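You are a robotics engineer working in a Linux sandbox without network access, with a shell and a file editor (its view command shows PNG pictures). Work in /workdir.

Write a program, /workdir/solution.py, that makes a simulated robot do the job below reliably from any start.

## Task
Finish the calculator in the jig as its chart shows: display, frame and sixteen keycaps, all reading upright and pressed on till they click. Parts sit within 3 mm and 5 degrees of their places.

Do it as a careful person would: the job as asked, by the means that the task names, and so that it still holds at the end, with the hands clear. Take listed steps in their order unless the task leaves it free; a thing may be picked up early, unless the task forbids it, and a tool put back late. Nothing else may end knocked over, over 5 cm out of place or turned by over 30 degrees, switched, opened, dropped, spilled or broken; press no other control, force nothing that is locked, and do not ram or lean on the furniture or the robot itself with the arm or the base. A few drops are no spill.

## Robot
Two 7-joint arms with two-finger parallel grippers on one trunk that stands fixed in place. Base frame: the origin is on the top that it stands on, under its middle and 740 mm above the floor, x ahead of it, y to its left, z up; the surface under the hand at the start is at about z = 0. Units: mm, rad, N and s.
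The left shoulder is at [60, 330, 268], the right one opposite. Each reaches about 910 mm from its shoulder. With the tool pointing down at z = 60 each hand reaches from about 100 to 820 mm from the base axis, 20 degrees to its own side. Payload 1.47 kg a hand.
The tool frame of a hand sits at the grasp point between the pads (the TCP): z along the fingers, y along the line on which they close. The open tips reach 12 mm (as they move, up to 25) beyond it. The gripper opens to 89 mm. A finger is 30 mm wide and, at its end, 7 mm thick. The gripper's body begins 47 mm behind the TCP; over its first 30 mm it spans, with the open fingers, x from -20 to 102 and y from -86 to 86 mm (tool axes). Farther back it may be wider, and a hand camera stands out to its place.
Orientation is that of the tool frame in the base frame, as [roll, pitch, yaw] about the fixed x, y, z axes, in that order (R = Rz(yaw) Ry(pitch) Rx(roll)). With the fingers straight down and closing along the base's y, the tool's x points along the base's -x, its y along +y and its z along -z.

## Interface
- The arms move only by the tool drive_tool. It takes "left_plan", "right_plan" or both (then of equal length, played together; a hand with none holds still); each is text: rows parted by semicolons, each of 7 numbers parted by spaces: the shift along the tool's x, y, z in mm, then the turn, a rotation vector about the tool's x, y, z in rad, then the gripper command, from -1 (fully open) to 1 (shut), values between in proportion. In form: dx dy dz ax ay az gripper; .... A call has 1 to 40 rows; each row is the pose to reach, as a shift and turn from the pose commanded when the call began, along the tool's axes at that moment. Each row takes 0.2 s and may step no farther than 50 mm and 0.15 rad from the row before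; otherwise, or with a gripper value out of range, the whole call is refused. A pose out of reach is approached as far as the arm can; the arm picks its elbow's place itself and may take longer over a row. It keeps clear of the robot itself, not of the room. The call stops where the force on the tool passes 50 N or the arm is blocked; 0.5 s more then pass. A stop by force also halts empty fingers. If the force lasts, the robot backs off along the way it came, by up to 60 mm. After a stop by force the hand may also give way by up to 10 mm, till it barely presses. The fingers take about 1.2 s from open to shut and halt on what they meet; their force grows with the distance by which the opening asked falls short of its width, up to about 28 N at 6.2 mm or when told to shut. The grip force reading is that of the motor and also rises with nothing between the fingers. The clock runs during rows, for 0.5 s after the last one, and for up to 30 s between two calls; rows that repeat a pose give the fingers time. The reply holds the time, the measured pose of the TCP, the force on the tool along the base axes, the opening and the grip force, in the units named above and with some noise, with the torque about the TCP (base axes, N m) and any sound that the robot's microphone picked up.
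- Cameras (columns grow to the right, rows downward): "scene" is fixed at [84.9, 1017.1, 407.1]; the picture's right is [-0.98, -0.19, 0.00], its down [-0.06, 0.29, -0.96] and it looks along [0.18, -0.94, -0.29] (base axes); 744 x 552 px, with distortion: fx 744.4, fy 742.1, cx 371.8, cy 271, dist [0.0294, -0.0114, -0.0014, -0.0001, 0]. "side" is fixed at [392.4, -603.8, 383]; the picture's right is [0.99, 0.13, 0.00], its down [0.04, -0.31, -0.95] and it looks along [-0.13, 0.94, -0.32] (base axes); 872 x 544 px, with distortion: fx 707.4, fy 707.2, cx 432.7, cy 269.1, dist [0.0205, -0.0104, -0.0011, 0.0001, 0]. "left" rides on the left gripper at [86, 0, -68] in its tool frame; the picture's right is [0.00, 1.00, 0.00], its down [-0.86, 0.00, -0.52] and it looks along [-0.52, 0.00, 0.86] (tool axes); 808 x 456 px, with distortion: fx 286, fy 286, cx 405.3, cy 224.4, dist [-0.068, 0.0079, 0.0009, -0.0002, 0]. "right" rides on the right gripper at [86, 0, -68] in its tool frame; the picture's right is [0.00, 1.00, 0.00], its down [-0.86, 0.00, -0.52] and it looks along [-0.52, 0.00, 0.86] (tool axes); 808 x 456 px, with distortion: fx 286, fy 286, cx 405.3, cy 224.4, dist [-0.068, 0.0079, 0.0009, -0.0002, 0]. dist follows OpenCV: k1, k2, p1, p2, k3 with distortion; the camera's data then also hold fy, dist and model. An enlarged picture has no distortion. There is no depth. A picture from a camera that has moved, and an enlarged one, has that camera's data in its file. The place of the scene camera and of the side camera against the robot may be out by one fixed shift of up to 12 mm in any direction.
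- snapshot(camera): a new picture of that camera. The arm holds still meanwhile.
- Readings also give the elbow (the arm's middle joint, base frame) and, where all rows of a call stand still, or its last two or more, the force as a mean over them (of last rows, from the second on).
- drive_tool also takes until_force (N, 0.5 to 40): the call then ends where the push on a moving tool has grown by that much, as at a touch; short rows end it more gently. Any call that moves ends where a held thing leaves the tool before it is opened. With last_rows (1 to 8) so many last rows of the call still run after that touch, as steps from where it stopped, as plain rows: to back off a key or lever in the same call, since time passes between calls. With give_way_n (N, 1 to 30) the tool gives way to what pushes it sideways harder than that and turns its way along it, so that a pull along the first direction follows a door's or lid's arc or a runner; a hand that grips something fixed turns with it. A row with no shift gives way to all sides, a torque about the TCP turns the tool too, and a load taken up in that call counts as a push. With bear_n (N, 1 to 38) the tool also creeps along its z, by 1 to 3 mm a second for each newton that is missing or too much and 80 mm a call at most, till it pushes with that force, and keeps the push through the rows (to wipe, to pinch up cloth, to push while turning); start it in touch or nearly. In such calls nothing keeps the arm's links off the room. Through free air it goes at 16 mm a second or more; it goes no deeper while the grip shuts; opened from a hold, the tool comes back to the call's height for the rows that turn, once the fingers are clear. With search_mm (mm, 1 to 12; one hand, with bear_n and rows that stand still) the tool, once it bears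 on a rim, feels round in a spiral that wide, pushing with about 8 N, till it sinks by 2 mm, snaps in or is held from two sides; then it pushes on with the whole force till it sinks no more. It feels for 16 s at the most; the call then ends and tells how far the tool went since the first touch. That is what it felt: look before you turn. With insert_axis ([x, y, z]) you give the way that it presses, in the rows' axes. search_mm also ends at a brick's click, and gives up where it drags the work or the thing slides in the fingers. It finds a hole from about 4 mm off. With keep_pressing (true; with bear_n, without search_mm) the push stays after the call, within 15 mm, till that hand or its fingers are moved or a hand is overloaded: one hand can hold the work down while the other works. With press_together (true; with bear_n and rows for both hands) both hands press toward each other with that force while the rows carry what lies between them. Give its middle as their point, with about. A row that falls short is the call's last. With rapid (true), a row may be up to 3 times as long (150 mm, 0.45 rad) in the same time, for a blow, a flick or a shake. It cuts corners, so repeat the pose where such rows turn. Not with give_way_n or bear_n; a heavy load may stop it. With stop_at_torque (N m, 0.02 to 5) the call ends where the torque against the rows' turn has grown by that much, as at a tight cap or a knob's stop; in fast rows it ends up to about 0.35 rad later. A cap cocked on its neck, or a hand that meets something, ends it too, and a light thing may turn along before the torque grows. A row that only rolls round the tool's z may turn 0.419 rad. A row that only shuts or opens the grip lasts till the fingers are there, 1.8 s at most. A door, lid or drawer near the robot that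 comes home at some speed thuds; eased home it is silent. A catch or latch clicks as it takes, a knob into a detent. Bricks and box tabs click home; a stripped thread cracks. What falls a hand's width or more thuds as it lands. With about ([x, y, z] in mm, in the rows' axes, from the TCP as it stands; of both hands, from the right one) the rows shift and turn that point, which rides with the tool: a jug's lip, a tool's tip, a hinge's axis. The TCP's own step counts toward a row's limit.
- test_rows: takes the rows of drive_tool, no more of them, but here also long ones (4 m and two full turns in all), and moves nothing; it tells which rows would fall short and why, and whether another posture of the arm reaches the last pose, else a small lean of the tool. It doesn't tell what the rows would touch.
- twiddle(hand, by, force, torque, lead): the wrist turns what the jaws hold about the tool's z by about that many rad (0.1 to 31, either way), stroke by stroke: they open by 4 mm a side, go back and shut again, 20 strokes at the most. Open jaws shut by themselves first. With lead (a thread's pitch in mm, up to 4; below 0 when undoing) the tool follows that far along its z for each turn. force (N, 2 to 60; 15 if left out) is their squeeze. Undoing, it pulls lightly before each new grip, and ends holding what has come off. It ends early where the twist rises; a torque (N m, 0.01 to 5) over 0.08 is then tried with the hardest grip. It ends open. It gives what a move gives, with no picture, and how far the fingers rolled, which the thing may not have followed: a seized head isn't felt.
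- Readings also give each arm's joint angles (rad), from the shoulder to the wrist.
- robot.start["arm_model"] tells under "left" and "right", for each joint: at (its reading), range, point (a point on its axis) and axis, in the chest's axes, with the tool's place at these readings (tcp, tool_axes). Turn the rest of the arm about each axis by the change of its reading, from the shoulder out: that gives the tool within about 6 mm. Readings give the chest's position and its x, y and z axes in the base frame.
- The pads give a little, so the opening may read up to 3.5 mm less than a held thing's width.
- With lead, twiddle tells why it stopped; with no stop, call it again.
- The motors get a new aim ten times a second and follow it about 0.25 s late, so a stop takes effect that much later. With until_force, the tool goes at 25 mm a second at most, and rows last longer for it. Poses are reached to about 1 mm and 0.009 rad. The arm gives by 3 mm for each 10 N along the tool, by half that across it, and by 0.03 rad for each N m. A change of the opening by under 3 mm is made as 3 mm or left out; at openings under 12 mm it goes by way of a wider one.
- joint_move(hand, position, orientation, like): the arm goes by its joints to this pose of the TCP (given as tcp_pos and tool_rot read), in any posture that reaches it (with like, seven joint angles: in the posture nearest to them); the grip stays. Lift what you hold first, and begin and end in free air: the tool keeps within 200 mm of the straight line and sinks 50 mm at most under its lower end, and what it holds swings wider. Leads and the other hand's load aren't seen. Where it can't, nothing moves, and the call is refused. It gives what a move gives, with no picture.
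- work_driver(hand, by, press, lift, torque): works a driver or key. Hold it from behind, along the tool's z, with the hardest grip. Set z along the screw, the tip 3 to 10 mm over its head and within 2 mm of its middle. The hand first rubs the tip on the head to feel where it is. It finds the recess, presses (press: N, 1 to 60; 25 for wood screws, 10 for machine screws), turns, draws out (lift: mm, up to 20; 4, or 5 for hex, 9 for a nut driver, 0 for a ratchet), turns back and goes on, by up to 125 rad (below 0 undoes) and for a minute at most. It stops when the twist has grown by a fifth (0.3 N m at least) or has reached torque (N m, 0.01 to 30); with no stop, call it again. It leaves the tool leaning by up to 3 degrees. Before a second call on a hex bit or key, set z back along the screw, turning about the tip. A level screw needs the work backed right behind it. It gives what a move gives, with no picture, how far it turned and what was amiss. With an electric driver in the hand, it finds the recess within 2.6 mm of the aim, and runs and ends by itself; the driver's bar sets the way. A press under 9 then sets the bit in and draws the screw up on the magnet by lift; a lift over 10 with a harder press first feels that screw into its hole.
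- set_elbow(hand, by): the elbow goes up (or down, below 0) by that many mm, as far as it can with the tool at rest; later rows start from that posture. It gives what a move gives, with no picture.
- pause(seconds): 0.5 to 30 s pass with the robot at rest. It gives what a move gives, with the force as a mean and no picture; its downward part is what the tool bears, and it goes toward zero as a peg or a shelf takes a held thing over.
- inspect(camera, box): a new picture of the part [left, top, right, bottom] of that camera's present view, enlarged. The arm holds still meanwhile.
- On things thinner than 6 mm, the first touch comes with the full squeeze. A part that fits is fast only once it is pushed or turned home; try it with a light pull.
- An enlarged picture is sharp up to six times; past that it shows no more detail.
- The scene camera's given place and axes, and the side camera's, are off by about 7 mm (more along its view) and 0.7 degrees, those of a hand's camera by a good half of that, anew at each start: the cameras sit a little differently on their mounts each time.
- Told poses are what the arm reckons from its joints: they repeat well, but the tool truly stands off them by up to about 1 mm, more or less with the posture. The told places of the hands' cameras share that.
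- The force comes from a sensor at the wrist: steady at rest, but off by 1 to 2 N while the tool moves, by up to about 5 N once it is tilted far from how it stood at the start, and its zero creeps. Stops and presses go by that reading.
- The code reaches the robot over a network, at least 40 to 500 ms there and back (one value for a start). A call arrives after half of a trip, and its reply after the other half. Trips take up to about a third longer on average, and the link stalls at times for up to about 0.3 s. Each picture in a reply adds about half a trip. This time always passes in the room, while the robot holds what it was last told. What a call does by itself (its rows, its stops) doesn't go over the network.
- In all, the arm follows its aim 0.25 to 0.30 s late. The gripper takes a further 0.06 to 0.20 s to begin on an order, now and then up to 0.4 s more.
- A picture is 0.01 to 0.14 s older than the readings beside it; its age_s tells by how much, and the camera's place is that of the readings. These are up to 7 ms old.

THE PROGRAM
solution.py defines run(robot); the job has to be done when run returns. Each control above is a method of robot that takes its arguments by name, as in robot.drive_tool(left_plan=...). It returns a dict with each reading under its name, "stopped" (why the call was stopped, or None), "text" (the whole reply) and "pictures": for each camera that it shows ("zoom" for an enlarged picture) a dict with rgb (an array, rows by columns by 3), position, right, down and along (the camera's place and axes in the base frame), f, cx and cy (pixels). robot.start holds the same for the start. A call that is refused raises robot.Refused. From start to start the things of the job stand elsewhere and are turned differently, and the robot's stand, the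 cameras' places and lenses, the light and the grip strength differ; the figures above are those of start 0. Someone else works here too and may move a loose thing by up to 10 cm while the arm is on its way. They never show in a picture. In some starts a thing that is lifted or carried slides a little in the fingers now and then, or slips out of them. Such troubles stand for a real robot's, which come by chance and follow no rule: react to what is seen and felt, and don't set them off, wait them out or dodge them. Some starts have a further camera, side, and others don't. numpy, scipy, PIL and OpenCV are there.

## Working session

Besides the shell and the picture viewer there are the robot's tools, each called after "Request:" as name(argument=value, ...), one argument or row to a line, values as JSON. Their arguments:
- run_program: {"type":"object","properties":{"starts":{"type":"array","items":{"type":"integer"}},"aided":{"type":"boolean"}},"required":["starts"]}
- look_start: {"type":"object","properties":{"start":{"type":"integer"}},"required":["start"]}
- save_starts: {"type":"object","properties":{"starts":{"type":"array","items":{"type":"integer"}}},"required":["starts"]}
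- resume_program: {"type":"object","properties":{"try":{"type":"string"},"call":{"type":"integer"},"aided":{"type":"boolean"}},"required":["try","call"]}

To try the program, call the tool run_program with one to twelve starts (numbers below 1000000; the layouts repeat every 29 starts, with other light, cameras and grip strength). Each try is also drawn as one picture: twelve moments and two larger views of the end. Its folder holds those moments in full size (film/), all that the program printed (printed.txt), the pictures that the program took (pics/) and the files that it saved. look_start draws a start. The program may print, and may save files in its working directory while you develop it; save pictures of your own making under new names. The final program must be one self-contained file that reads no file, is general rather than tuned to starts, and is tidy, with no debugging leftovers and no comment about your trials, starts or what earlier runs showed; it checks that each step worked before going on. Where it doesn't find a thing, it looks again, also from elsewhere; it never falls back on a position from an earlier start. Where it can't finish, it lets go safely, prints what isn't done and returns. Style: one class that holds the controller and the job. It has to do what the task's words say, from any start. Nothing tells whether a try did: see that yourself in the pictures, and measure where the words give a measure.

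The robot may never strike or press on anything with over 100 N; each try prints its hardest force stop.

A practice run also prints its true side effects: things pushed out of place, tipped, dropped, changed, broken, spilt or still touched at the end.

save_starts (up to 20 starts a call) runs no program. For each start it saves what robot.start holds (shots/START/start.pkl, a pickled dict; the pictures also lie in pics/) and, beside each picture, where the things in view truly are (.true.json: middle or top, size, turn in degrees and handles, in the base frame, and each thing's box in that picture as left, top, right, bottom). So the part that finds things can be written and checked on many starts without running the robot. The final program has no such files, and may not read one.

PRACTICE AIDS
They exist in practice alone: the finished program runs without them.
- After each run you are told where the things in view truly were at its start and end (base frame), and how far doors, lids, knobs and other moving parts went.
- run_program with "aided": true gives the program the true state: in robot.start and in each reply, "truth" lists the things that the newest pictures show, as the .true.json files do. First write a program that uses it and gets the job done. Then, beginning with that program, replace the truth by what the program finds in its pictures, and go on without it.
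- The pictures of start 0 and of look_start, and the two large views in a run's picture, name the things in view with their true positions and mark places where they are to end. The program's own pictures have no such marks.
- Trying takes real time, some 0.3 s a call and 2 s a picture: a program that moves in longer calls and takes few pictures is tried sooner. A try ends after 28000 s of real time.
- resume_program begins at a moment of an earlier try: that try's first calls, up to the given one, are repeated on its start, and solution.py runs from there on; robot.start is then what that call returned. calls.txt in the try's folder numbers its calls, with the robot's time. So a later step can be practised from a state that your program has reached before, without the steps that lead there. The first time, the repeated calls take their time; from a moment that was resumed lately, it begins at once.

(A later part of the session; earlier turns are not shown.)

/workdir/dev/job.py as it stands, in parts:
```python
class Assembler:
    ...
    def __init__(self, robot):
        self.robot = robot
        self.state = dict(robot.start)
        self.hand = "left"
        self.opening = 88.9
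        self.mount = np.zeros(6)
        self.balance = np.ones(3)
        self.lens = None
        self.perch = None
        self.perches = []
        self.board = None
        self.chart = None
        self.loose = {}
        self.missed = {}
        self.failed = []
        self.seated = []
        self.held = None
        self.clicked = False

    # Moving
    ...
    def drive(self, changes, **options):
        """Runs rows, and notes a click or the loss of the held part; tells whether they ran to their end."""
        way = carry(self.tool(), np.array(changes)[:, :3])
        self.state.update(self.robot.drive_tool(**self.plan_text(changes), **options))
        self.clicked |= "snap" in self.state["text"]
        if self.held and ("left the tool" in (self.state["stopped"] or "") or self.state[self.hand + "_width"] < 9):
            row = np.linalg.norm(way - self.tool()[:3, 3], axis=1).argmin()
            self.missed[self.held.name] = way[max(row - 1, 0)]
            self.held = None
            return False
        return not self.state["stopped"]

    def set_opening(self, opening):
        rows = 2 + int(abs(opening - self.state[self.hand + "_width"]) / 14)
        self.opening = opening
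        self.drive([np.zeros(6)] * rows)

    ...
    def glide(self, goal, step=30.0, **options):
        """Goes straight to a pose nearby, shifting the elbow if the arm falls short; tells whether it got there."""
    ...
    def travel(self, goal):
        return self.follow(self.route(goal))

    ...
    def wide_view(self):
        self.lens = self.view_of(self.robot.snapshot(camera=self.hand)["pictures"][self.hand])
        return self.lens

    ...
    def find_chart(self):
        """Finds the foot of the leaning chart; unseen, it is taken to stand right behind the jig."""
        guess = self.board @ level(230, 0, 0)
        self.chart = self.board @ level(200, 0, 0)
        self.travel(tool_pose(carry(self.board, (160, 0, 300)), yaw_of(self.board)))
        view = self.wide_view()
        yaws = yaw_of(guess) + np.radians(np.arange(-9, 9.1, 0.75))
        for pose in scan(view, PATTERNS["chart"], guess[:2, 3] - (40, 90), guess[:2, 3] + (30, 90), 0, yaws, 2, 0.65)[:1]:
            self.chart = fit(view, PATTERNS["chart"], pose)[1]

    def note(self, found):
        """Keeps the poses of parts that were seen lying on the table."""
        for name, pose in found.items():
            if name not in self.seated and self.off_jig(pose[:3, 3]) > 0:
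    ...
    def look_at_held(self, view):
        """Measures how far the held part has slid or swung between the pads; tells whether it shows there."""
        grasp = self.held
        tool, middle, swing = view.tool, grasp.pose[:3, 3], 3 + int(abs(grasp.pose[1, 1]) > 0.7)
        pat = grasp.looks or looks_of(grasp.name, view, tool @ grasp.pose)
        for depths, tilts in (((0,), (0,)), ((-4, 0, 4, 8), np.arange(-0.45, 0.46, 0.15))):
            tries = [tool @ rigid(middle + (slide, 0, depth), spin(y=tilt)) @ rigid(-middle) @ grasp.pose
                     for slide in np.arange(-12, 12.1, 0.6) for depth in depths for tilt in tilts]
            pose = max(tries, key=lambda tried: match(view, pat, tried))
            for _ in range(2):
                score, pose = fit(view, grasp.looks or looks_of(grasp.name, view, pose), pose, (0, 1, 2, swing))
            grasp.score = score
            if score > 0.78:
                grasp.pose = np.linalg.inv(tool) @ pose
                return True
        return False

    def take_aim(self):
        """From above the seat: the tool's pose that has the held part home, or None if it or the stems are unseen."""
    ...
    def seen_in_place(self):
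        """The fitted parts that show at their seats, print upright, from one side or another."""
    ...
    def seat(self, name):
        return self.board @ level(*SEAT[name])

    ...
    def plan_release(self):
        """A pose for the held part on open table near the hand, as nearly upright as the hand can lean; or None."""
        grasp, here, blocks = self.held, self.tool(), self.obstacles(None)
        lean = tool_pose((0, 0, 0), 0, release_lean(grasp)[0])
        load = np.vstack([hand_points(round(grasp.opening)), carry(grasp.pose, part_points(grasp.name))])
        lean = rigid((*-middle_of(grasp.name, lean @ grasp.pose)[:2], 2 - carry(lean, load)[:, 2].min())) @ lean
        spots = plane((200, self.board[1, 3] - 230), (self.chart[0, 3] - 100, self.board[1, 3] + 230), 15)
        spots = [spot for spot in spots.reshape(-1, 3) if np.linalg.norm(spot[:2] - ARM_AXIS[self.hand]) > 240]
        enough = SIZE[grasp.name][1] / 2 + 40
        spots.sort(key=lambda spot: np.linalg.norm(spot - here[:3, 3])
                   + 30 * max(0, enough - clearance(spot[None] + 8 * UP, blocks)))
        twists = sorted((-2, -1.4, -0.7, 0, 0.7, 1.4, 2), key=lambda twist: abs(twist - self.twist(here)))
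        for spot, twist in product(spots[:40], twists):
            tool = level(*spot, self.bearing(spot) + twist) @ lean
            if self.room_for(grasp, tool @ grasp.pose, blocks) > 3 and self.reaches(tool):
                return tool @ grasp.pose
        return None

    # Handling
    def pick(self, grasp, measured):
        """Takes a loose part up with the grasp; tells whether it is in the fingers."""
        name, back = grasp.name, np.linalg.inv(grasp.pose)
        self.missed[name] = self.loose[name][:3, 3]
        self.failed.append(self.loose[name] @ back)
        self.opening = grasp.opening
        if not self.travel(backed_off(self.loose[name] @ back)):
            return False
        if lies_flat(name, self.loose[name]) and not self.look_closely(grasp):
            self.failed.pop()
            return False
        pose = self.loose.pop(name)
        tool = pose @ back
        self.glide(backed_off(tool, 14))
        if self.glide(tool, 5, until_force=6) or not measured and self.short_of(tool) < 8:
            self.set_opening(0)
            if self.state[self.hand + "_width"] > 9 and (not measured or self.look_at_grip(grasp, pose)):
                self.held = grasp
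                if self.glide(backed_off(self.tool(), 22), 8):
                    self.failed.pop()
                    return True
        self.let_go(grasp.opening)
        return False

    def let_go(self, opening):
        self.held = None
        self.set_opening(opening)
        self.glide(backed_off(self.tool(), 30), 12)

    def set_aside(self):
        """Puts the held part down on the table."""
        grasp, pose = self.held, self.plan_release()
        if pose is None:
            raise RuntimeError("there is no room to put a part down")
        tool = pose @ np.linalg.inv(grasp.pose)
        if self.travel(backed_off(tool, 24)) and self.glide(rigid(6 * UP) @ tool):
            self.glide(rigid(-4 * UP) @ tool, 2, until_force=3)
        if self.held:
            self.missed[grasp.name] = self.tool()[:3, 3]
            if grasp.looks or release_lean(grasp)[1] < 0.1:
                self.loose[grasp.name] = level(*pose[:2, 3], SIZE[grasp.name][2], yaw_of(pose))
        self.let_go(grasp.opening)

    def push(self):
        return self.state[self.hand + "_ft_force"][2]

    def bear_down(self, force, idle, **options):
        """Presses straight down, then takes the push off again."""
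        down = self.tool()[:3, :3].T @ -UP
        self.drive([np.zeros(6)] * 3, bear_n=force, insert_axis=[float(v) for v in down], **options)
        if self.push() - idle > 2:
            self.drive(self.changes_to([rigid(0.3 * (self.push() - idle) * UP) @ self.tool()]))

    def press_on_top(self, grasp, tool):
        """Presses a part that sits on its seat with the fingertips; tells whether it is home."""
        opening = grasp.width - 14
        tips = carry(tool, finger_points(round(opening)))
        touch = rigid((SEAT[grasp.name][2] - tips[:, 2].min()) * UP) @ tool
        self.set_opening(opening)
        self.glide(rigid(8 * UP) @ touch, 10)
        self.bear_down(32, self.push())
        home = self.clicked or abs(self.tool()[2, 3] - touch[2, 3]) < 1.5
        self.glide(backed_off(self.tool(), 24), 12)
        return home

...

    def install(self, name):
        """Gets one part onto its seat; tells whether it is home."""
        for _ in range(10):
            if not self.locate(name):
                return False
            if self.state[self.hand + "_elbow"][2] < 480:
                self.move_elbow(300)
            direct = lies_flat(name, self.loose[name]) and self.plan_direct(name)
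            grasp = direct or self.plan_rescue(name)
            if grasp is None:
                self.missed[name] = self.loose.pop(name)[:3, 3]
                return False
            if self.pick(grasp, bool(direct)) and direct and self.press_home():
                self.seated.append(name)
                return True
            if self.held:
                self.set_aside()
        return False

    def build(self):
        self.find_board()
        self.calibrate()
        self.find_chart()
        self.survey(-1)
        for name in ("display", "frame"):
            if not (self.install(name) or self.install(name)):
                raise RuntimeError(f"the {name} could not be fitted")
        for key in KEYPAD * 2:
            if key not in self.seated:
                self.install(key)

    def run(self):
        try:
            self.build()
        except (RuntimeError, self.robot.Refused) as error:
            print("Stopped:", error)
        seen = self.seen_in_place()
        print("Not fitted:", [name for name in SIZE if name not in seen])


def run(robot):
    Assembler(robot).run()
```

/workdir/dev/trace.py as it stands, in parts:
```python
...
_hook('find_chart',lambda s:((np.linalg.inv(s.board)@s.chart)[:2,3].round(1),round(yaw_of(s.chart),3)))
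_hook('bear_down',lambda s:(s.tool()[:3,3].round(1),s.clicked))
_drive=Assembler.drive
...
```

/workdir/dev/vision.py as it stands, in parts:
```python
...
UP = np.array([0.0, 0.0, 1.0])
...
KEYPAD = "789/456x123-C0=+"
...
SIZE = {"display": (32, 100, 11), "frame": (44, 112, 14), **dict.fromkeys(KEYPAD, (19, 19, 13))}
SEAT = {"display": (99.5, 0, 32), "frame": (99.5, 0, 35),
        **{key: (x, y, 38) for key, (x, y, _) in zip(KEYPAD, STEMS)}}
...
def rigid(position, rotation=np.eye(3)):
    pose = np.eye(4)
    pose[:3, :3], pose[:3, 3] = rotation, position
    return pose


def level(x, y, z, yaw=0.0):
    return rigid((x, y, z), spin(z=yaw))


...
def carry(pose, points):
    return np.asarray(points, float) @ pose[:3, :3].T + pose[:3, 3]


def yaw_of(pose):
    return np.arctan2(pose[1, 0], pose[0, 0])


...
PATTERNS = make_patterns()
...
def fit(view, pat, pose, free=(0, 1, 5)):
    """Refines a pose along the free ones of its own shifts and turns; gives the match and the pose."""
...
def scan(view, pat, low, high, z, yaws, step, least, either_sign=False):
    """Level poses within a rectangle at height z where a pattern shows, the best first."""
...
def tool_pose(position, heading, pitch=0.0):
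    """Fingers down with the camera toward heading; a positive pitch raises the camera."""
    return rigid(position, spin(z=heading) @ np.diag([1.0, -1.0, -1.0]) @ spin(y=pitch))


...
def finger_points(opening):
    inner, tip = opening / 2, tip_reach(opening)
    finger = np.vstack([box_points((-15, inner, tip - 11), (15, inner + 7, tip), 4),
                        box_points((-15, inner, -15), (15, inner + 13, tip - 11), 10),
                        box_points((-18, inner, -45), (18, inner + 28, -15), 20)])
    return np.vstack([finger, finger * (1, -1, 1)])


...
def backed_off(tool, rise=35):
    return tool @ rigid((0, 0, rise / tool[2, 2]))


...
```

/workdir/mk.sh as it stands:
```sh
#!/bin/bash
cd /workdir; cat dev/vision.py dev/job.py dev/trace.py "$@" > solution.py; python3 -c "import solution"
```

```bash
cd /workdir && python3 - <<'E'
j=open('dev/job.py').read()
def rep(a,b,n=1):
    global j
    assert j.count(a)==n,(a,j.count(a))
    j=j.replace(a,b)
rep('''        self.seated = []
        self.held = None
        self.clicked = False
''','''        self.seated = {}
        self.held = None
        self.clicks = 0
''')
rep('''        """Runs rows, and notes a click or the loss of the held part; tells whether they ran to their end."""
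''','''        """Runs rows, and notes catches that take or give and a lost part; tells whether they ran to their end."""
''')
rep('''        self.clicked |= "snap" in self.state["text"]
''','''        heard = self.state["text"].partition("heard:")[2].partition("\\n")[0]
        self.clicks += heard.count("snap") - heard.count("pop")
''')
rep('''        guess = self.board @ level(230, 0, 0)
        self.chart = self.board @ level(200, 0, 0)
        self.travel(tool_pose(carry(self.board, (160, 0, 300)), yaw_of(self.board)))
        view = self.wide_view()
        yaws = yaw_of(guess) + np.radians(np.arange(-9, 9.1, 0.75))
        for pose in scan(view, PATTERNS["chart"], guess[:2, 3] - (40, 90), guess[:2, 3] + (30, 90), 0, yaws, 2, 0.65)[:1]:
            self.chart = fit(view, PATTERNS["chart"], pose)[1]
''','''        self.chart = self.board @ level(200, 0, 0)
        low, high = self.chart[:2, 3] - (10, 90), self.chart[:2, 3] + (60, 90)
        yaws = yaw_of(self.board) + np.radians(np.arange(-9, 9.1, 0.75))
        for place in ((160, 0, 300), (120, -40, 340), (120, 40, 260)):
            self.travel(tool_pose(carry(self.board, place), yaw_of(self.board)))
            view = self.wide_view()
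            for pose in scan(view, PATTERNS["chart"], low, high, 0, yaws, 2, 0.65):
                self.chart = fit(view, PATTERNS["chart"], pose)[1]
                return
''')
rep('''        for depths, tilts in (((0,), (0,)), ((-4, 0, 4, 8), np.arange(-0.45, 0.46, 0.15))):
''','''        for least, depths, tilts in ((0.78, (0,), (0,)), (0.7, (-4, 0, 4, 8), np.arange(-0.45, 0.46, 0.15))):
''')
rep("            if score > 0.78:\n","            if score > least:\n")
a=j.index("    def press_on_top"); b=j.index("    def install")
j=j[:a]+'''    def press_on_top(self, name, tool):
        """Presses a part that sits on its seat with the fingertips; tells whether it clicked or lies at its level."""
        clicks, opening = self.clicks, SIZE[name][0] - 14
        tips = carry(tool, finger_points(opening))
        touch = rigid((SEAT[name][2] - tips[:, 2].min()) * UP) @ tool
        self.set_opening(opening)
        if not self.glide(rigid(8 * UP) @ touch, 10):
            return False
        self.bear_down(32, self.push())
        home = self.clicks > clicks or abs(self.tool()[2, 3] - touch[2, 3]) < 1.5
        self.glide(backed_off(self.tool(), 24), 12)
        return home

    def press_home(self):
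        """Carries the held part to its seat, presses it on and lets go; tells whether it is home."""
        grasp, clicks = self.held, self.clicks
        rim = 11 if grasp.name == "frame" else 6
        for attempt, search in enumerate((0, 0, 0, 3, 4)):
            hover = rigid(28 * UP) @ self.seat(grasp.name) @ np.linalg.inv(grasp.pose)
            if not (self.held and (self.glide(hover, 8) if attempt else self.travel(hover))):
                return False
            tool = self.take_aim()
            if tool is None:
                continue
            if abs(tool[2, 0]) > 0.3 or not self.glide(rigid((rim + 3) * UP) @ tool, 10):
                return False
            idle = self.push()
            self.bear_down(12, idle)
            if search and self.clicks <= clicks and self.tool()[2, 3] - tool[2, 3] > 3.3:
                self.bear_down(12, idle, search_mm=search)
            sunk = self.held and np.linalg.norm(self.tool()[:3, 3] - tool[:3, 3]) < 3.3
            if sunk and self.clicks <= clicks:
                self.bear_down(28, idle)
            if sunk or self.clicks > clicks:
                self.missed[grasp.name] = tool[:3, 3]
                self.let_go(grasp.width + (3 if grasp.name in KEYPAD else 8))
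                if self.clicks > clicks or self.press_on_top(grasp.name, tool):
                    self.seated[grasp.name] = tool
                return grasp.name in self.seated
            self.glide(rigid(10 * UP) @ self.tool(), 5)
        return False

    def press_slack_parts(self):
        """While fewer catches were heard to hold than parts were fitted, presses those parts again, the last first."""
        for name, tool in reversed(self.seated.items()):
            if self.clicks < len(self.seated) and self.travel(backed_off(tool, 28)):
                self.press_on_top(name, tool)

'''+j[b:]
rep('''            if self.pick(grasp, bool(direct)) and direct and self.press_home():
                self.seated.append(name)
                return True
''','''            if self.pick(grasp, bool(direct)) and direct and self.press_home():
                return True
''')
rep('''                raise RuntimeError(f"the {name} could not be fitted")
''','''                raise RuntimeError(f"the {name} could not be fitted")
            self.press_slack_parts()
''')
rep('''                self.install(key)

''','''                self.install(key)
        self.press_slack_parts()

''')
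rep('''        grasp, pose = self.held, self.plan_release()
        if pose is None:
            raise RuntimeError("there is no room to put a part down")
''','''        grasp, pose = self.held, self.plan_release()
''')
rep('''        """A pose for the held part on open table near the hand, as nearly upright as the hand can lean; or None."""
''','''        """A pose for the held part on open table, as nearly upright as the hand can lean; else where it came from."""
''')
rep('''                return tool @ grasp.pose
        return None
''','''                return tool @ grasp.pose
        return grasp.origin
''')
rep('''        pose = self.loose.pop(name)
        tool = pose @ back
''','''        pose = grasp.origin = self.loose.pop(name)
        tool = pose @ back
''')
a=j.index("    def run(self)"); b=j.index("def run(robot)")
j=j[:a]+'''    def run(self):
        try:
            self.build()
        except (RuntimeError, self.robot.Refused) as error:
            print("Stopped:", error)
        if self.held:
            self.set_aside()
        seen = self.seen_in_place()
        self.glide(rigid(max(0, 220 - self.tool()[2, 3]) * UP) @ self.tool())
        undone = [name for name in SIZE if name not in seen]
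        if undone:
            print("Not fitted:", " ".join(undone))
        if self.clicks < len(self.seated):
            print("Parts not heard to click:", len(self.seated) - self.clicks)
        elif not undone:
            print("The calculator is finished.")


'''+j[b:]
open('dev/job.py','w').write(j)
t=open('dev/trace.py').read()
t=t.replace("s.clicked","s.clicks")
t=t.replace("print('   check'","print('   check'")
open('dev/trace.py','w').write(t)
E
grep -n "self.seated" dev/job.py; ./mk.sh
```

```text
21:        self.seated = {}
244:            if name not in self.seated and self.off_jig(pose[:3, 3]) > 0:
255:            for name in {"display", "frame"} - set(self.seated):
278:        known = {**self.loose, **{part: self.seat(part) for part in self.seated}}
362:            if len(seen) < len(self.seated) and self.travel(
365:                for name in set(self.seated) - seen:
388:                *(part_block(name, self.seat(name)) for name in self.seated)]
570:                    self.seated[grasp.name] = tool
571:                return grasp.name in self.seated
577:        for name, tool in reversed(self.seated.items()):
578:            if self.clicks < len(self.seated) and self.travel(backed_off(tool, 28)):
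609:            if key not in self.seated:
625:        if self.clicks < len(self.seated):
626:            print("Parts not heard to click:", len(self.seated) - self.clicks)
```

Request:
run_program(
  starts=[65,64,66,81,82,86,71,76,80,83,84,59],
  aided=true,
)

```text
start 65: the program ran to its end; ended at 597 s after 416 calls; force stops 0; side effects: none; picture: runs/025_start65/film.png
truly, at the start (base frame, mm): display module middle [415.0, 295.0, 6.0], turned 94.0 degrees; display frame middle [413.0, -98.0, 7.0], turned -93.0 degrees; seven keycap middle [205.0, 277.0, 7.0], turned -112.0 degrees; eight keycap middle [291.0, -93.0, 7.0], turned -103.0 degrees; nine keycap middle [311.0, -39.0, 7.0], turned -176.0 degrees; divide keycap middle [184.0, -103.0, 7.0], turned 75.0 degrees; four keycap middle [291.0, 4.0, 7.0], turned 174.0 degrees; five keycap middle [326.0, 283.0, 7.0], turned -25.0 degrees; six keycap middle [213.0, -17.0, 7.0], turned 7.0 degrees; times keycap middle [249.0, -57.0, 7.0], turned -98.0 degrees; one keycap middle [153.0, -56.0, 7.0], turned -160.0 degrees; two keycap middle [251.0, 347.0, 7.0], turned 116.0 degrees; three keycap middle [77.0, 148.0, 7.0], turned -159.0 degrees; minus keycap middle [135.0, 376.0, 7.0], turned 166.0 degrees; clear keycap middle [107.0, 87.0, 7.0], turned 157.0 degrees; zero keycap middle [430.0, 64.0, 7.0], turned 9.0 degrees
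truly, at the end (base frame, mm): display module middle [358.0, 120.0, 27.0], turned -90.0 degrees; display frame middle [358.0, 120.0, 28.0], turned 90.0 degrees; seven keycap middle [302.0, 162.0, 32.0], turned -90.0 degrees; eight keycap middle [302.0, 134.0, 32.0], turned -90.0 degrees; nine keycap middle [302.0, 106.0, 32.0], turned -90.0 degrees; divide keycap middle [302.0, 78.0, 32.0], turned -90.0 degrees; four keycap middle [273.0, 162.0, 32.0], turned -90.0 degrees; five keycap middle [273.0, 134.0, 32.0], turned -90.0 degrees; six keycap middle [273.0, 106.0, 32.0], turned -90.0 degrees; times keycap middle [273.0, 78.0, 32.0], turned -90.0 degrees; one keycap middle [244.0, 162.0, 32.0], turned -90.0 degrees; two keycap middle [244.0, 134.0, 32.0], turned -90.0 degrees; three keycap middle [244.0, 106.0, 32.0], turned -89.0 degrees; minus keycap middle [244.0, 78.0, 32.0], turned -90.0 degrees; clear keycap middle [215.0, 162.0, 32.0], turned -91.0 degrees; zero keycap middle [215.0, 134.0, 32.0], turned -90.0 degrees

start 64: the program ran to its end; ended at 1120 s after 593 calls; force stops 0; side effects: none; picture: runs/025_start64/film.png
truly, at the start (base frame, mm): display module middle [457.0, 528.0, 6.0], turned -36.0 degrees; display frame middle [480.0, 128.0, 7.0], turned -87.0 degrees; seven keycap middle [115.0, 419.0, 7.0], turned 10.0 degrees; eight keycap middle [142.0, 152.0, 7.0], turned 19.0 degrees; nine keycap middle [260.0, 116.0, 7.0], turned 169.0 degrees; divide keycap middle [72.0, 74.0, 7.0], turned -101.0 degrees; four keycap middle [415.0, 142.0, 7.0], turned 46.0 degrees; five keycap middle [440.0, 450.0, 7.0], turned -28.0 degrees; six keycap middle [305.0, 471.0, 7.0], turned -118.0 degrees; times keycap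 middle [230.0, 29.0, 7.0], turned -151.0 degrees; one keycap middle [291.0, 396.0, 7.0], turned -69.0 degrees; two keycap middle [174.0, 230.0, 7.0], turned 92.0 degrees; three keycap middle [356.0, 464.0, 7.0], turned -110.0 degrees; minus keycap middle [185.0, 282.0, 7.0], turned -94.0 degrees; clear keycap middle [114.0, 200.0, 7.0], turned 139.0 degrees; zero keycap middle [375.0, 401.0, 7.0], turned 138.0 degrees
truly, at the end (base frame, mm): display module middle [408.0, 270.0, 27.0], turned -90.0 degrees; display frame middle [408.0, 270.0, 28.0], turned -90.0 degrees; seven keycap middle [352.0, 312.0, 32.0], turned -90.0 degrees; eight keycap middle [352.0, 284.0, 32.0], turned -90.0 degrees; nine keycap middle [352.0, 256.0, 32.0], turned -90.0 degrees; divide keycap middle [352.0, 228.0, 32.0], turned -90.0 degrees; four keycap middle [323.0, 312.0, 32.0], turned -90.0 degrees; five keycap middle [323.0, 284.0, 32.0], turned -90.0 degrees; six keycap middle [323.0, 256.0, 32.0], turned -91.0 degrees; times keycap middle [323.0, 228.0, 32.0], turned -90.0 degrees; one keycap middle [294.0, 312.0, 32.0], turned -91.0 degrees; two keycap middle [294.0, 284.0, 32.0], turned -91.0 degrees; three keycap middle [294.0, 256.0, 32.0], turned -90.0 degrees; minus keycap middle [294.0, 228.0, 32.0], turned -90.0 degrees; clear keycap middle [265.0, 312.0, 32.0], turned -91.0 degrees; zero keycap middle [265.0, 284.0, 32.0], turned -90.0 degrees

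start 66: the program ran to its end; ended at 653 s after 425 calls; force stops 0; side effects: none; picture: runs/025_start66/film.png
truly, at the start (base frame, mm): display module middle [335.0, 378.0, 6.0], turned 162.0 degrees; display frame middle [359.0, -123.0, 7.0], turned -1.0 degrees; seven keycap middle [300.0, 302.0, 7.0], turned 70.0 degrees; eight keycap middle [292.0, -38.0, 7.0], turned -103.0 degrees; nine keycap middle [358.0, -11.0, 7.0], turned -174.0 degrees; divide keycap middle [266.0, -85.0, 7.0], turned -179.0 degrees; four keycap middle [397.0, 1.0, 7.0], turned 61.0 degrees; five keycap middle [419.0, 349.0, 7.0], turned 91.0 degrees; six keycap middle [224.0, -72.0, 7.0], turned 167.0 degrees; times keycap middle [374.0, -56.0, 7.0], turned 167.0 degrees; one keycap middle [107.0, 114.0, 7.0], turned -27.0 degrees; two keycap middle [80.0, 209.0, 7.0], turned -135.0 degrees; three keycap middle [390.0, 278.0, 7.0], turned -113.0 degrees; minus keycap middle [317.0, 238.0, 7.0], turned 1.0 degrees; clear keycap middle [217.0, 299.0, 7.0], turned 154.0 degrees; zero keycap middle [82.0, 73.0, 7.0], turned 42.0 degrees
truly, at the end (base frame, mm): display module middle [358.0, 120.0, 27.0], turned -90.0 degrees; display frame middle [358.0, 120.0, 28.0], turned -90.0 degrees; seven keycap middle [302.0, 162.0, 32.0], turned -90.0 degrees; eight keycap middle [302.0, 134.0, 32.0], turned -90.0 degrees; nine keycap middle [302.0, 106.0, 32.0], turned -90.0 degrees; divide keycap middle [302.0, 78.0, 32.0], turned -90.0 degrees; four keycap middle [273.0, 162.0, 32.0], turned -90.0 degrees; five keycap middle [273.0, 134.0, 32.0], turned -90.0 degrees; six keycap middle [273.0, 106.0, 32.0], turned -90.0 degrees; times keycap middle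 [273.0, 78.0, 32.0], turned -90.0 degrees; one keycap middle [244.0, 162.0, 32.0], turned -90.0 degrees; two keycap middle [244.0, 134.0, 32.0], turned -90.0 degrees; three keycap middle [244.0, 106.0, 32.0], turned -90.0 degrees; minus keycap middle [244.0, 78.0, 32.0], turned -90.0 degrees; clear keycap middle [215.0, 162.0, 32.0], turned -90.0 degrees; zero keycap middle [215.0, 134.0, 32.0], turned -90.0 degrees

start 81: the program ran to its end; ended at 831 s after 474 calls; force stops 0; side effects: none; picture: runs/025_start81/film.png
truly, at the start (base frame, mm): display module middle [466.0, 328.0, 6.0], turned 89.0 degrees; display frame middle [410.0, -6.0, 7.0], turned -176.0 degrees; seven keycap middle [492.0, 192.0, 7.0], turned -152.0 degrees; eight keycap middle [259.0, 17.0, 7.0], turned 47.0 degrees; nine keycap middle [97.0, 238.0, 7.0], turned 104.0 degrees; divide keycap middle [470.0, -63.0, 7.0], turned 141.0 degrees; four keycap middle [244.0, 340.0, 7.0], turned -49.0 degrees; five keycap middle [121.0, 79.0, 7.0], turned 32.0 degrees; six keycap middle [310.0, 383.0, 7.0], turned -148.0 degrees; times keycap middle [281.0, 76.0, 7.0], turned 78.0 degrees; one keycap middle [162.0, 124.0, 7.0], turned -162.0 degrees; two keycap middle [200.0, 323.0, 7.0], turned -66.0 degrees; three keycap middle [216.0, 389.0, 7.0], turned 131.0 degrees; minus keycap middle [157.0, 276.0, 7.0], turned -144.0 degrees; clear keycap middle [315.0, 304.0, 7.0], turned 144.0 degrees; zero keycap middle [367.0, 312.0, 7.0], turned 76.0 degrees
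truly, at the end (base frame, mm): display module middle [408.0, 170.0, 27.0], turned -90.0 degrees; display frame middle [408.0, 170.0, 28.0], turned 90.0 degrees; seven keycap middle [352.0, 212.0, 32.0], turned -90.0 degrees; eight keycap middle [352.0, 184.0, 32.0], turned -90.0 degrees; nine keycap middle [352.0, 156.0, 32.0], turned -90.0 degrees; divide keycap middle [352.0, 128.0, 32.0], turned -90.0 degrees; four keycap middle [323.0, 212.0, 32.0], turned -90.0 degrees; five keycap middle [323.0, 184.0, 32.0], turned -90.0 degrees; six keycap middle [323.0, 156.0, 32.0], turned -90.0 degrees; times keycap middle [323.0, 128.0, 32.0], turned -90.0 degrees; one keycap middle [294.0, 212.0, 32.0], turned -90.0 degrees; two keycap middle [294.0, 184.0, 32.0], turned -90.0 degrees; three keycap middle [294.0, 156.0, 32.0], turned -90.0 degrees; minus keycap middle [294.0, 128.0, 32.0], turned -90.0 degrees; clear keycap middle [265.0, 212.0, 32.0], turned -90.0 degrees; zero keycap middle [265.0, 184.0, 32.0], turned -90.0 degrees

start 82: the program ran to its end; ended at 636 s after 434 calls; force stops 0; side effects: none; picture: runs/025_start82/film.png
truly, at the start (base frame, mm): display module middle [450.0, 608.0, 6.0], turned -128.0 degrees; display frame middle [450.0, 203.0, 7.0], turned 109.0 degrees; seven keycap middle [115.0, 502.0, 7.0], turned 123.0 degrees; eight keycap middle [104.0, 242.0, 7.0], turned -42.0 degrees; nine keycap middle [161.0, 223.0, 7.0], turned -97.0 degrees; divide keycap middle [179.0, 337.0, 7.0], turned 19.0 degrees; four keycap middle [449.0, 498.0, 7.0], turned 142.0 degrees; five keycap middle [473.0, 328.0, 7.0], turned 77.0 degrees; six keycap middle [281.0, 490.0, 7.0], turned -146.0 degrees; times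 keycap middle [294.0, 247.0, 7.0], turned -131.0 degrees; one keycap middle [107.0, 184.0, 7.0], turned -166.0 degrees; two keycap middle [249.0, 208.0, 7.0], turned -90.0 degrees; three keycap middle [395.0, 472.0, 7.0], turned -136.0 degrees; minus keycap middle [332.0, 566.0, 7.0], turned -170.0 degrees; clear keycap middle [356.0, 204.0, 7.0], turned -56.0 degrees; zero keycap middle [253.0, 619.0, 7.0], turned -76.0 degrees
truly, at the end (base frame, mm): display module middle [408.0, 370.0, 27.0], turned -90.0 degrees; display frame middle [408.0, 370.0, 28.0], turned 90.0 degrees; seven keycap middle [352.0, 412.0, 32.0], turned -90.0 degrees; eight keycap middle [352.0, 384.0, 32.0], turned -90.0 degrees; nine keycap middle [352.0, 356.0, 32.0], turned -90.0 degrees; divide keycap middle [352.0, 328.0, 32.0], turned -90.0 degrees; four keycap middle [323.0, 412.0, 32.0], turned -90.0 degrees; five keycap middle [323.0, 384.0, 32.0], turned -90.0 degrees; six keycap middle [323.0, 356.0, 32.0], turned -90.0 degrees; times keycap middle [323.0, 328.0, 32.0], turned -90.0 degrees; one keycap middle [294.0, 412.0, 32.0], turned -90.0 degrees; two keycap middle [294.0, 384.0, 32.0], turned -90.0 degrees; three keycap middle [294.0, 356.0, 32.0], turned -90.0 degrees; minus keycap middle [294.0, 328.0, 32.0], turned -90.0 degrees; clear keycap middle [265.0, 412.0, 32.0], turned -90.0 degrees; zero keycap middle [265.0, 384.0, 32.0], turned -90.0 degrees

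start 86: the program ran to its end; ended at 1008 s after 631 calls; force stops 0; side effects: none; picture: runs/025_start86/film.png
truly, at the start (base frame, mm): display module middle [415.0, 641.0, 6.0], turned -92.0 degrees; display frame middle [451.0, 289.0, 7.0], turned -99.0 degrees; seven keycap middle [503.0, 464.0, 7.0], turned 40.0 degrees; eight keycap middle [131.0, 400.0, 7.0], turned 177.0 degrees; nine keycap middle [199.0, 212.0, 7.0], turned 114.0 degrees; divide keycap middle [353.0, 224.0, 7.0], turned 75.0 degrees; four keycap middle [270.0, 320.0, 7.0], turned 90.0 degrees; five keycap middle [234.0, 630.0, 7.0], turned -91.0 degrees; six keycap middle [214.0, 344.0, 7.0], turned 129.0 degrees; times keycap middle [109.0, 503.0, 7.0], turned 45.0 degrees; one keycap middle [508.0, 413.0, 7.0], turned 136.0 degrees; two keycap middle [279.0, 685.0, 7.0], turned -167.0 degrees; three keycap middle [127.0, 613.0, 7.0], turned 84.0 degrees; minus keycap middle [487.0, 657.0, 7.0], turned 180.0 degrees; clear keycap middle [394.0, 226.0, 7.0], turned 176.0 degrees; zero keycap middle [384.0, 349.0, 7.0], turned -14.0 degrees
truly, at the end (base frame, mm): display module middle [408.0, 470.0, 27.0], turned -90.0 degrees; display frame middle [408.0, 470.0, 28.0], turned 90.0 degrees; seven keycap middle [352.0, 512.0, 32.0], turned -91.0 degrees; eight keycap middle [352.0, 484.0, 32.0], turned -90.0 degrees; nine keycap middle [352.0, 456.0, 32.0], turned -90.0 degrees; divide keycap middle [352.0, 428.0, 32.0], turned -90.0 degrees; four keycap middle [323.0, 512.0, 32.0], turned -90.0 degrees; five keycap middle [323.0, 484.0, 32.0], turned -90.0 degrees; six keycap middle [323.0, 456.0, 32.0], turned -90.0 degrees; times keycap middle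 [323.0, 428.0, 32.0], turned -90.0 degrees; one keycap middle [294.0, 512.0, 32.0], turned -91.0 degrees; two keycap middle [294.0, 484.0, 32.0], turned -90.0 degrees; three keycap middle [294.0, 456.0, 32.0], turned -90.0 degrees; minus keycap middle [294.0, 428.0, 32.0], turned -90.0 degrees; clear keycap middle [265.0, 512.0, 32.0], turned -90.0 degrees; zero keycap middle [265.0, 484.0, 32.0], turned -90.0 degrees

start 71: the program ran to its end; ended at 704 s after 426 calls; force stops 0; side effects: none; picture: runs/025_start71/film.png
truly, at the start (base frame, mm): display module middle [429.0, 369.0, 6.0], turned 18.0 degrees; display frame middle [449.0, -89.0, 7.0], turned -110.0 degrees; seven keycap middle [349.0, 349.0, 7.0], turned 11.0 degrees; eight keycap middle [170.0, 183.0, 7.0], turned -72.0 degrees; nine keycap middle [303.0, 253.0, 7.0], turned -4.0 degrees; divide keycap middle [112.0, 93.0, 7.0], turned -61.0 degrees; four keycap middle [339.0, -72.0, 7.0], turned 8.0 degrees; five keycap middle [553.0, 360.0, 7.0], turned -76.0 degrees; six keycap middle [496.0, 11.0, 7.0], turned 119.0 degrees; times keycap middle [137.0, -82.0, 7.0], turned 172.0 degrees; one keycap middle [297.0, 7.0, 7.0], turned 68.0 degrees; two keycap middle [133.0, 245.0, 7.0], turned -117.0 degrees; three keycap middle [348.0, 269.0, 7.0], turned -58.0 degrees; minus keycap middle [494.0, 109.0, 7.0], turned -2.0 degrees; clear keycap middle [281.0, -107.0, 7.0], turned -75.0 degrees; zero keycap middle [442.0, 274.0, 7.0], turned -13.0 degrees
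truly, at the end (base frame, mm): display module middle [408.0, 120.0, 27.0], turned -90.0 degrees; display frame middle [408.0, 120.0, 28.0], turned 90.0 degrees; seven keycap middle [352.0, 162.0, 32.0], turned -91.0 degrees; eight keycap middle [352.0, 134.0, 32.0], turned -89.0 degrees; nine keycap middle [352.0, 106.0, 32.0], turned -89.0 degrees; divide keycap middle [352.0, 78.0, 32.0], turned -89.0 degrees; four keycap middle [323.0, 162.0, 32.0], turned -90.0 degrees; five keycap middle [323.0, 134.0, 32.0], turned -90.0 degrees; six keycap middle [323.0, 106.0, 32.0], turned -90.0 degrees; times keycap middle [323.0, 78.0, 32.0], turned -90.0 degrees; one keycap middle [294.0, 162.0, 32.0], turned -90.0 degrees; two keycap middle [294.0, 134.0, 32.0], turned -90.0 degrees; three keycap middle [294.0, 106.0, 32.0], turned -90.0 degrees; minus keycap middle [294.0, 78.0, 32.0], turned -89.0 degrees; clear keycap middle [265.0, 162.0, 32.0], turned -90.0 degrees; zero keycap middle [265.0, 134.0, 32.0], turned -90.0 degrees

start 76: the program crashed; ended at 1291 s after 1060 calls; force stops 10, the hardest at 74 N; side effects: ck case was pushed out of place; ck zero is still touched; picture: runs/025_start76/film.png
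truly, at the start (base frame, mm): display module middle [460.0, 435.0, 6.0], turned -86.0 degrees; display frame middle [357.0, 129.0, 7.0], turned 47.0 degrees; seven keycap middle [342.0, 443.0, 7.0], turned -18.0 degrees; eight keycap middle [506.0, 428.0, 7.0], turned -71.0 degrees; nine keycap middle [332.0, 393.0, 7.0], turned -176.0 degrees; divide keycap middle [214.0, 125.0, 7.0], turned 58.0 degrees; four keycap middle [178.0, 184.0, 7.0], turned 94.0 degrees; five keycap middle [190.0, 372.0, 7.0], turned -77.0 degrees; six keycap middle [389.0, 399.0, 7.0], turned 23.0 degrees; times keycap middle [205.0, 234.0, 7.0], turned 25.0 degrees; one keycap middle [108.0, 124.0, 7.0], turned 175.0 degrees; two keycap middle [247.0, 413.0, 7.0], turned -159.0 degrees; three keycap middle [298.0, 440.0, 7.0], turned 59.0 degrees; minus keycap middle [576.0, 429.0, 7.0], turned 27.0 degrees; clear keycap middle [300.0, 32.0, 7.0], turned 112.0 degrees; zero keycap middle [122.0, 419.0, 7.0], turned 110.0 degrees
truly, at the end (base frame, mm): display module middle [452.0, 153.0, 31.0], turned -103.0 degrees; display frame middle [452.0, 152.0, 32.0], turned -103.0 degrees; seven keycap middle [407.0, 205.0, 42.0], turned -103.0 degrees; eight keycap middle [400.0, 178.0, 38.0], turned -103.0 degrees; nine keycap middle [394.0, 151.0, 34.0], turned -102.0 degrees; divide keycap middle [388.0, 124.0, 29.0], turned -102.0 degrees; four keycap middle [378.0, 211.0, 42.0], turned -102.0 degrees; five keycap middle [372.0, 184.0, 38.0], turned -103.0 degrees; six keycap middle [366.0, 157.0, 34.0], turned -102.0 degrees; times keycap middle [360.0, 130.0, 29.0], turned -103.0 degrees; one keycap middle [350.0, 217.0, 42.0], turned -103.0 degrees; two keycap middle [344.0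, 190.0, 38.0], turned -103.0 degrees; three keycap middle [338.0, 163.0, 34.0], turned -103.0 degrees; minus keycap middle [280.0, 86.0, 10.0], turned 10.0 degrees; clear keycap middle [287.0, 312.0, 13.0], turned -90.0 degrees; zero keycap middle [266.0, 284.0, 60.0], turned -90.0 degrees

start 80: the program ran to its end; ended at 588 s after 401 calls; force stops 0; side effects: none; picture: runs/025_start80/film.png
truly, at the start (base frame, mm): display module middle [139.0, 142.0, 6.0], turned -174.0 degrees; display frame middle [417.0, -82.0, 7.0], turned -173.0 degrees; seven keycap middle [484.0, 10.0, 7.0], turned -141.0 degrees; eight keycap middle [165.0, 205.0, 7.0], turned -76.0 degrees; nine keycap middle [220.0, -12.0, 7.0], turned -107.0 degrees; divide keycap middle [547.0, -100.0, 7.0], turned -104.0 degrees; four keycap middle [266.0, 263.0, 7.0], turned -43.0 degrees; five keycap middle [388.0, 344.0, 7.0], turned -44.0 degrees; six keycap middle [367.0, -14.0, 7.0], turned -156.0 degrees; times keycap middle [356.0, 239.0, 7.0], turned 46.0 degrees; one keycap middle [113.0, -21.0, 7.0], turned 17.0 degrees; two keycap middle [499.0, 121.0, 7.0], turned 178.0 degrees; three keycap middle [314.0, -45.0, 7.0], turned 112.0 degrees; minus keycap middle [493.0, 253.0, 7.0], turned -138.0 degrees; clear keycap middle [171.0, -114.0, 7.0], turned 101.0 degrees; zero keycap middle [343.0, 291.0, 7.0], turned -160.0 degrees
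truly, at the end (base frame, mm): display module middle [408.0, 120.0, 27.0], turned -90.0 degrees; display frame middle [408.0, 120.0, 28.0], turned 90.0 degrees; seven keycap middle [352.0, 162.0, 32.0], turned -90.0 degrees; eight keycap middle [352.0, 134.0, 32.0], turned -90.0 degrees; nine keycap middle [352.0, 106.0, 32.0], turned -90.0 degrees; divide keycap middle [352.0, 78.0, 32.0], turned -89.0 degrees; four keycap middle [323.0, 162.0, 32.0], turned -90.0 degrees; five keycap middle [323.0, 134.0, 32.0], turned -90.0 degrees; six keycap middle [323.0, 106.0, 32.0], turned -90.0 degrees; times keycap middle [323.0, 78.0, 32.0], turned -90.0 degrees; one keycap middle [294.0, 162.0, 32.0], turned -90.0 degrees; two keycap middle [294.0, 134.0, 32.0], turned -90.0 degrees; three keycap middle [294.0, 106.0, 32.0], turned -90.0 degrees; minus keycap middle [294.0, 78.0, 32.0], turned -90.0 degrees; clear keycap middle [265.0, 162.0, 32.0], turned -90.0 degrees; zero keycap middle [265.0, 134.0, 32.0], turned -90.0 degrees

start 83: the program crashed; ended at 1566 s after 783 calls; force stops 2, the hardest at 56 N; side effects: ck case was pushed out of place; picture: runs/025_start83/film.png
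truly, at the start (base frame, mm): display module middle [442.0, 507.0, 6.0], turned -86.0 degrees; display frame middle [489.0, 192.0, 7.0], turned -92.0 degrees; seven keycap middle [338.0, 599.0, 7.0], turned -90.0 degrees; eight keycap middle [507.0, 525.0, 7.0], turned -145.0 degrees; nine keycap middle [508.0, 373.0, 7.0], turned -13.0 degrees; divide keycap middle [264.0, 239.0, 7.0], turned 143.0 degrees; four keycap middle [548.0, 101.0, 7.0], turned -174.0 degrees; five keycap middle [93.0, 469.0, 7.0], turned -17.0 degrees; six keycap middle [221.0, 516.0, 7.0], turned -9.0 degrees; times keycap middle [91.0, 214.0, 7.0], turned -68.0 degrees; one keycap middle [212.0, 563.0, 7.0], turned -102.0 degrees; two keycap middle [179.0, 270.0, 7.0], turned -149.0 degrees; three keycap middle [262.0, 514.0, 7.0], turned -163.0 degrees; minus keycap middle [139.0, 445.0, 7.0], turned -140.0 degrees; clear keycap middle [340.0, 225.0, 7.0], turned 16.0 degrees; zero keycap middle [181.0, 436.0, 7.0], turned 137.0 degrees
truly, at the end (base frame, mm): display module middle [418.0, 610.0, 21.0], turned -66.0 degrees; display frame middle [418.0, 610.0, 22.0], turned -66.0 degrees; seven keycap middle [350.0, 625.0, 26.0], turned -66.0 degrees; eight keycap middle [361.0, 600.0, 26.0], turned -66.0 degrees; nine keycap middle [373.0, 574.0, 26.0], turned -66.0 degrees; divide keycap middle [384.0, 549.0, 26.0], turned -65.0 degrees; four keycap middle [323.0, 613.0, 26.0], turned -66.0 degrees; five keycap middle [335.0, 588.0, 26.0], turned -65.0 degrees; six keycap middle [346.0, 562.0, 26.0], turned -66.0 degrees; times keycap middle [358.0, 537.0, 26.0], turned -65.0 degrees; one keycap middle [297.0, 601.0, 26.0], turned -66.0 degrees; two keycap middle [308.0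, 576.0, 26.0], turned -66.0 degrees; three keycap middle [320.0, 550.0, 26.0], turned -66.0 degrees; minus keycap middle [332.0, 525.0, 26.0], turned -65.0 degrees; clear keycap middle [270.0, 589.0, 26.0], turned -65.0 degrees; zero keycap middle [286.0, 575.0, 27.0], turned -65.0 degrees

start 84: the program ran to its end; ended at 624 s after 399 calls; force stops 0; side effects: none; picture: runs/025_start84/film.png
truly, at the start (base frame, mm): display module middle [449.0, 341.0, 6.0], turned -52.0 degrees; display frame middle [483.0, 2.0, 7.0], turned 87.0 degrees; seven keycap middle [341.0, 361.0, 7.0], turned -138.0 degrees; eight keycap middle [375.0, -35.0, 7.0], turned -113.0 degrees; nine keycap middle [313.0, 55.0, 7.0], turned 147.0 degrees; divide keycap middle [159.0, 360.0, 7.0], turned 21.0 degrees; four keycap middle [81.0, 89.0, 7.0], turned 46.0 degrees; five keycap middle [379.0, 308.0, 7.0], turned 88.0 degrees; six keycap middle [251.0, 300.0, 7.0], turned 34.0 degrees; times keycap middle [170.0, 46.0, 7.0], turned 20.0 degrees; one keycap middle [259.0, 11.0, 7.0], turned -152.0 degrees; two keycap middle [404.0, 6.0, 7.0], turned 61.0 degrees; three keycap middle [182.0, 141.0, 7.0], turned 1.0 degrees; minus keycap middle [156.0, 274.0, 7.0], turned 165.0 degrees; clear keycap middle [180.0, -34.0, 7.0], turned 20.0 degrees; zero keycap middle [183.0, 315.0, 7.0], turned 106.0 degrees
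truly, at the end (base frame, mm): display module middle [408.0, 170.0, 27.0], turned -90.0 degrees; display frame middle [408.0, 170.0, 28.0], turned -90.0 degrees; seven keycap middle [352.0, 212.0, 32.0], turned -90.0 degrees; eight keycap middle [352.0, 184.0, 32.0], turned -90.0 degrees; nine keycap middle [352.0, 156.0, 32.0], turned -90.0 degrees; divide keycap middle [352.0, 128.0, 32.0], turned -89.0 degrees; four keycap middle [323.0, 212.0, 32.0], turned -90.0 degrees; five keycap middle [323.0, 184.0, 32.0], turned -89.0 degrees; six keycap middle [323.0, 156.0, 32.0], turned -90.0 degrees; times keycap middle [323.0, 128.0, 32.0], turned -90.0 degrees; one keycap middle [294.0, 212.0, 32.0], turned -91.0 degrees; two keycap middle [294.0, 184.0, 32.0], turned -89.0 degrees; three keycap middle [294.0, 156.0, 32.0], turned -90.0 degrees; minus keycap middle [294.0, 128.0, 32.0], turned -90.0 degrees; clear keycap middle [265.0, 212.0, 32.0], turned -90.0 degrees; zero keycap middle [265.0, 184.0, 32.0], turned -90.0 degrees

start 59: the program ran to its end; ended at 574 s after 404 calls; force stops 0; side effects: none; picture: runs/025_start59/film.png
truly, at the start (base frame, mm): display module middle [363.0, 606.0, 6.0], turned -99.0 degrees; display frame middle [347.0, 334.0, 7.0], turned 166.0 degrees; seven keycap middle [194.0, 579.0, 7.0], turned -4.0 degrees; eight keycap middle [285.0, 231.0, 7.0], turned -153.0 degrees; nine keycap middle [236.0, 285.0, 7.0], turned 95.0 degrees; divide keycap middle [446.0, 307.0, 7.0], turned 139.0 degrees; four keycap middle [203.0, 475.0, 7.0], turned -73.0 degrees; five keycap middle [287.0, 696.0, 7.0], turned -88.0 degrees; six keycap middle [205.0, 345.0, 7.0], turned -104.0 degrees; times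 keycap middle [400.0, 265.0, 7.0], turned -46.0 degrees; one keycap middle [185.0, 241.0, 7.0], turned -89.0 degrees; two keycap middle [482.0, 362.0, 7.0], turned 103.0 degrees; three keycap middle [89.0, 647.0, 7.0], turned -174.0 degrees; minus keycap middle [438.0, 352.0, 7.0], turned 121.0 degrees; clear keycap middle [308.0, 272.0, 7.0], turned -88.0 degrees; zero keycap middle [469.0, 577.0, 7.0], turned 81.0 degrees
truly, at the end (base frame, mm): display module middle [408.0, 470.0, 27.0], turned -90.0 degrees; display frame middle [408.0, 470.0, 28.0], turned 90.0 degrees; seven keycap middle [352.0, 512.0, 32.0], turned -90.0 degrees; eight keycap middle [352.0, 484.0, 32.0], turned -90.0 degrees; nine keycap middle [352.0, 456.0, 32.0], turned -90.0 degrees; divide keycap middle [352.0, 428.0, 32.0], turned -90.0 degrees; four keycap middle [323.0, 512.0, 32.0], turned -90.0 degrees; five keycap middle [323.0, 484.0, 32.0], turned -90.0 degrees; six keycap middle [323.0, 456.0, 32.0], turned -90.0 degrees; times keycap middle [323.0, 428.0, 32.0], turned -90.0 degrees; one keycap middle [294.0, 512.0, 32.0], turned -90.0 degrees; two keycap middle [294.0, 484.0, 32.0], turned -90.0 degrees; three keycap middle [294.0, 456.0, 32.0], turned -90.0 degrees; minus keycap middle [294.0, 428.0, 32.0], turned -90.0 degrees; clear keycap middle [265.0, 512.0, 32.0], turned -90.0 degrees; zero keycap middle [265.0, 484.0, 32.0], turned -90.0 degrees
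```

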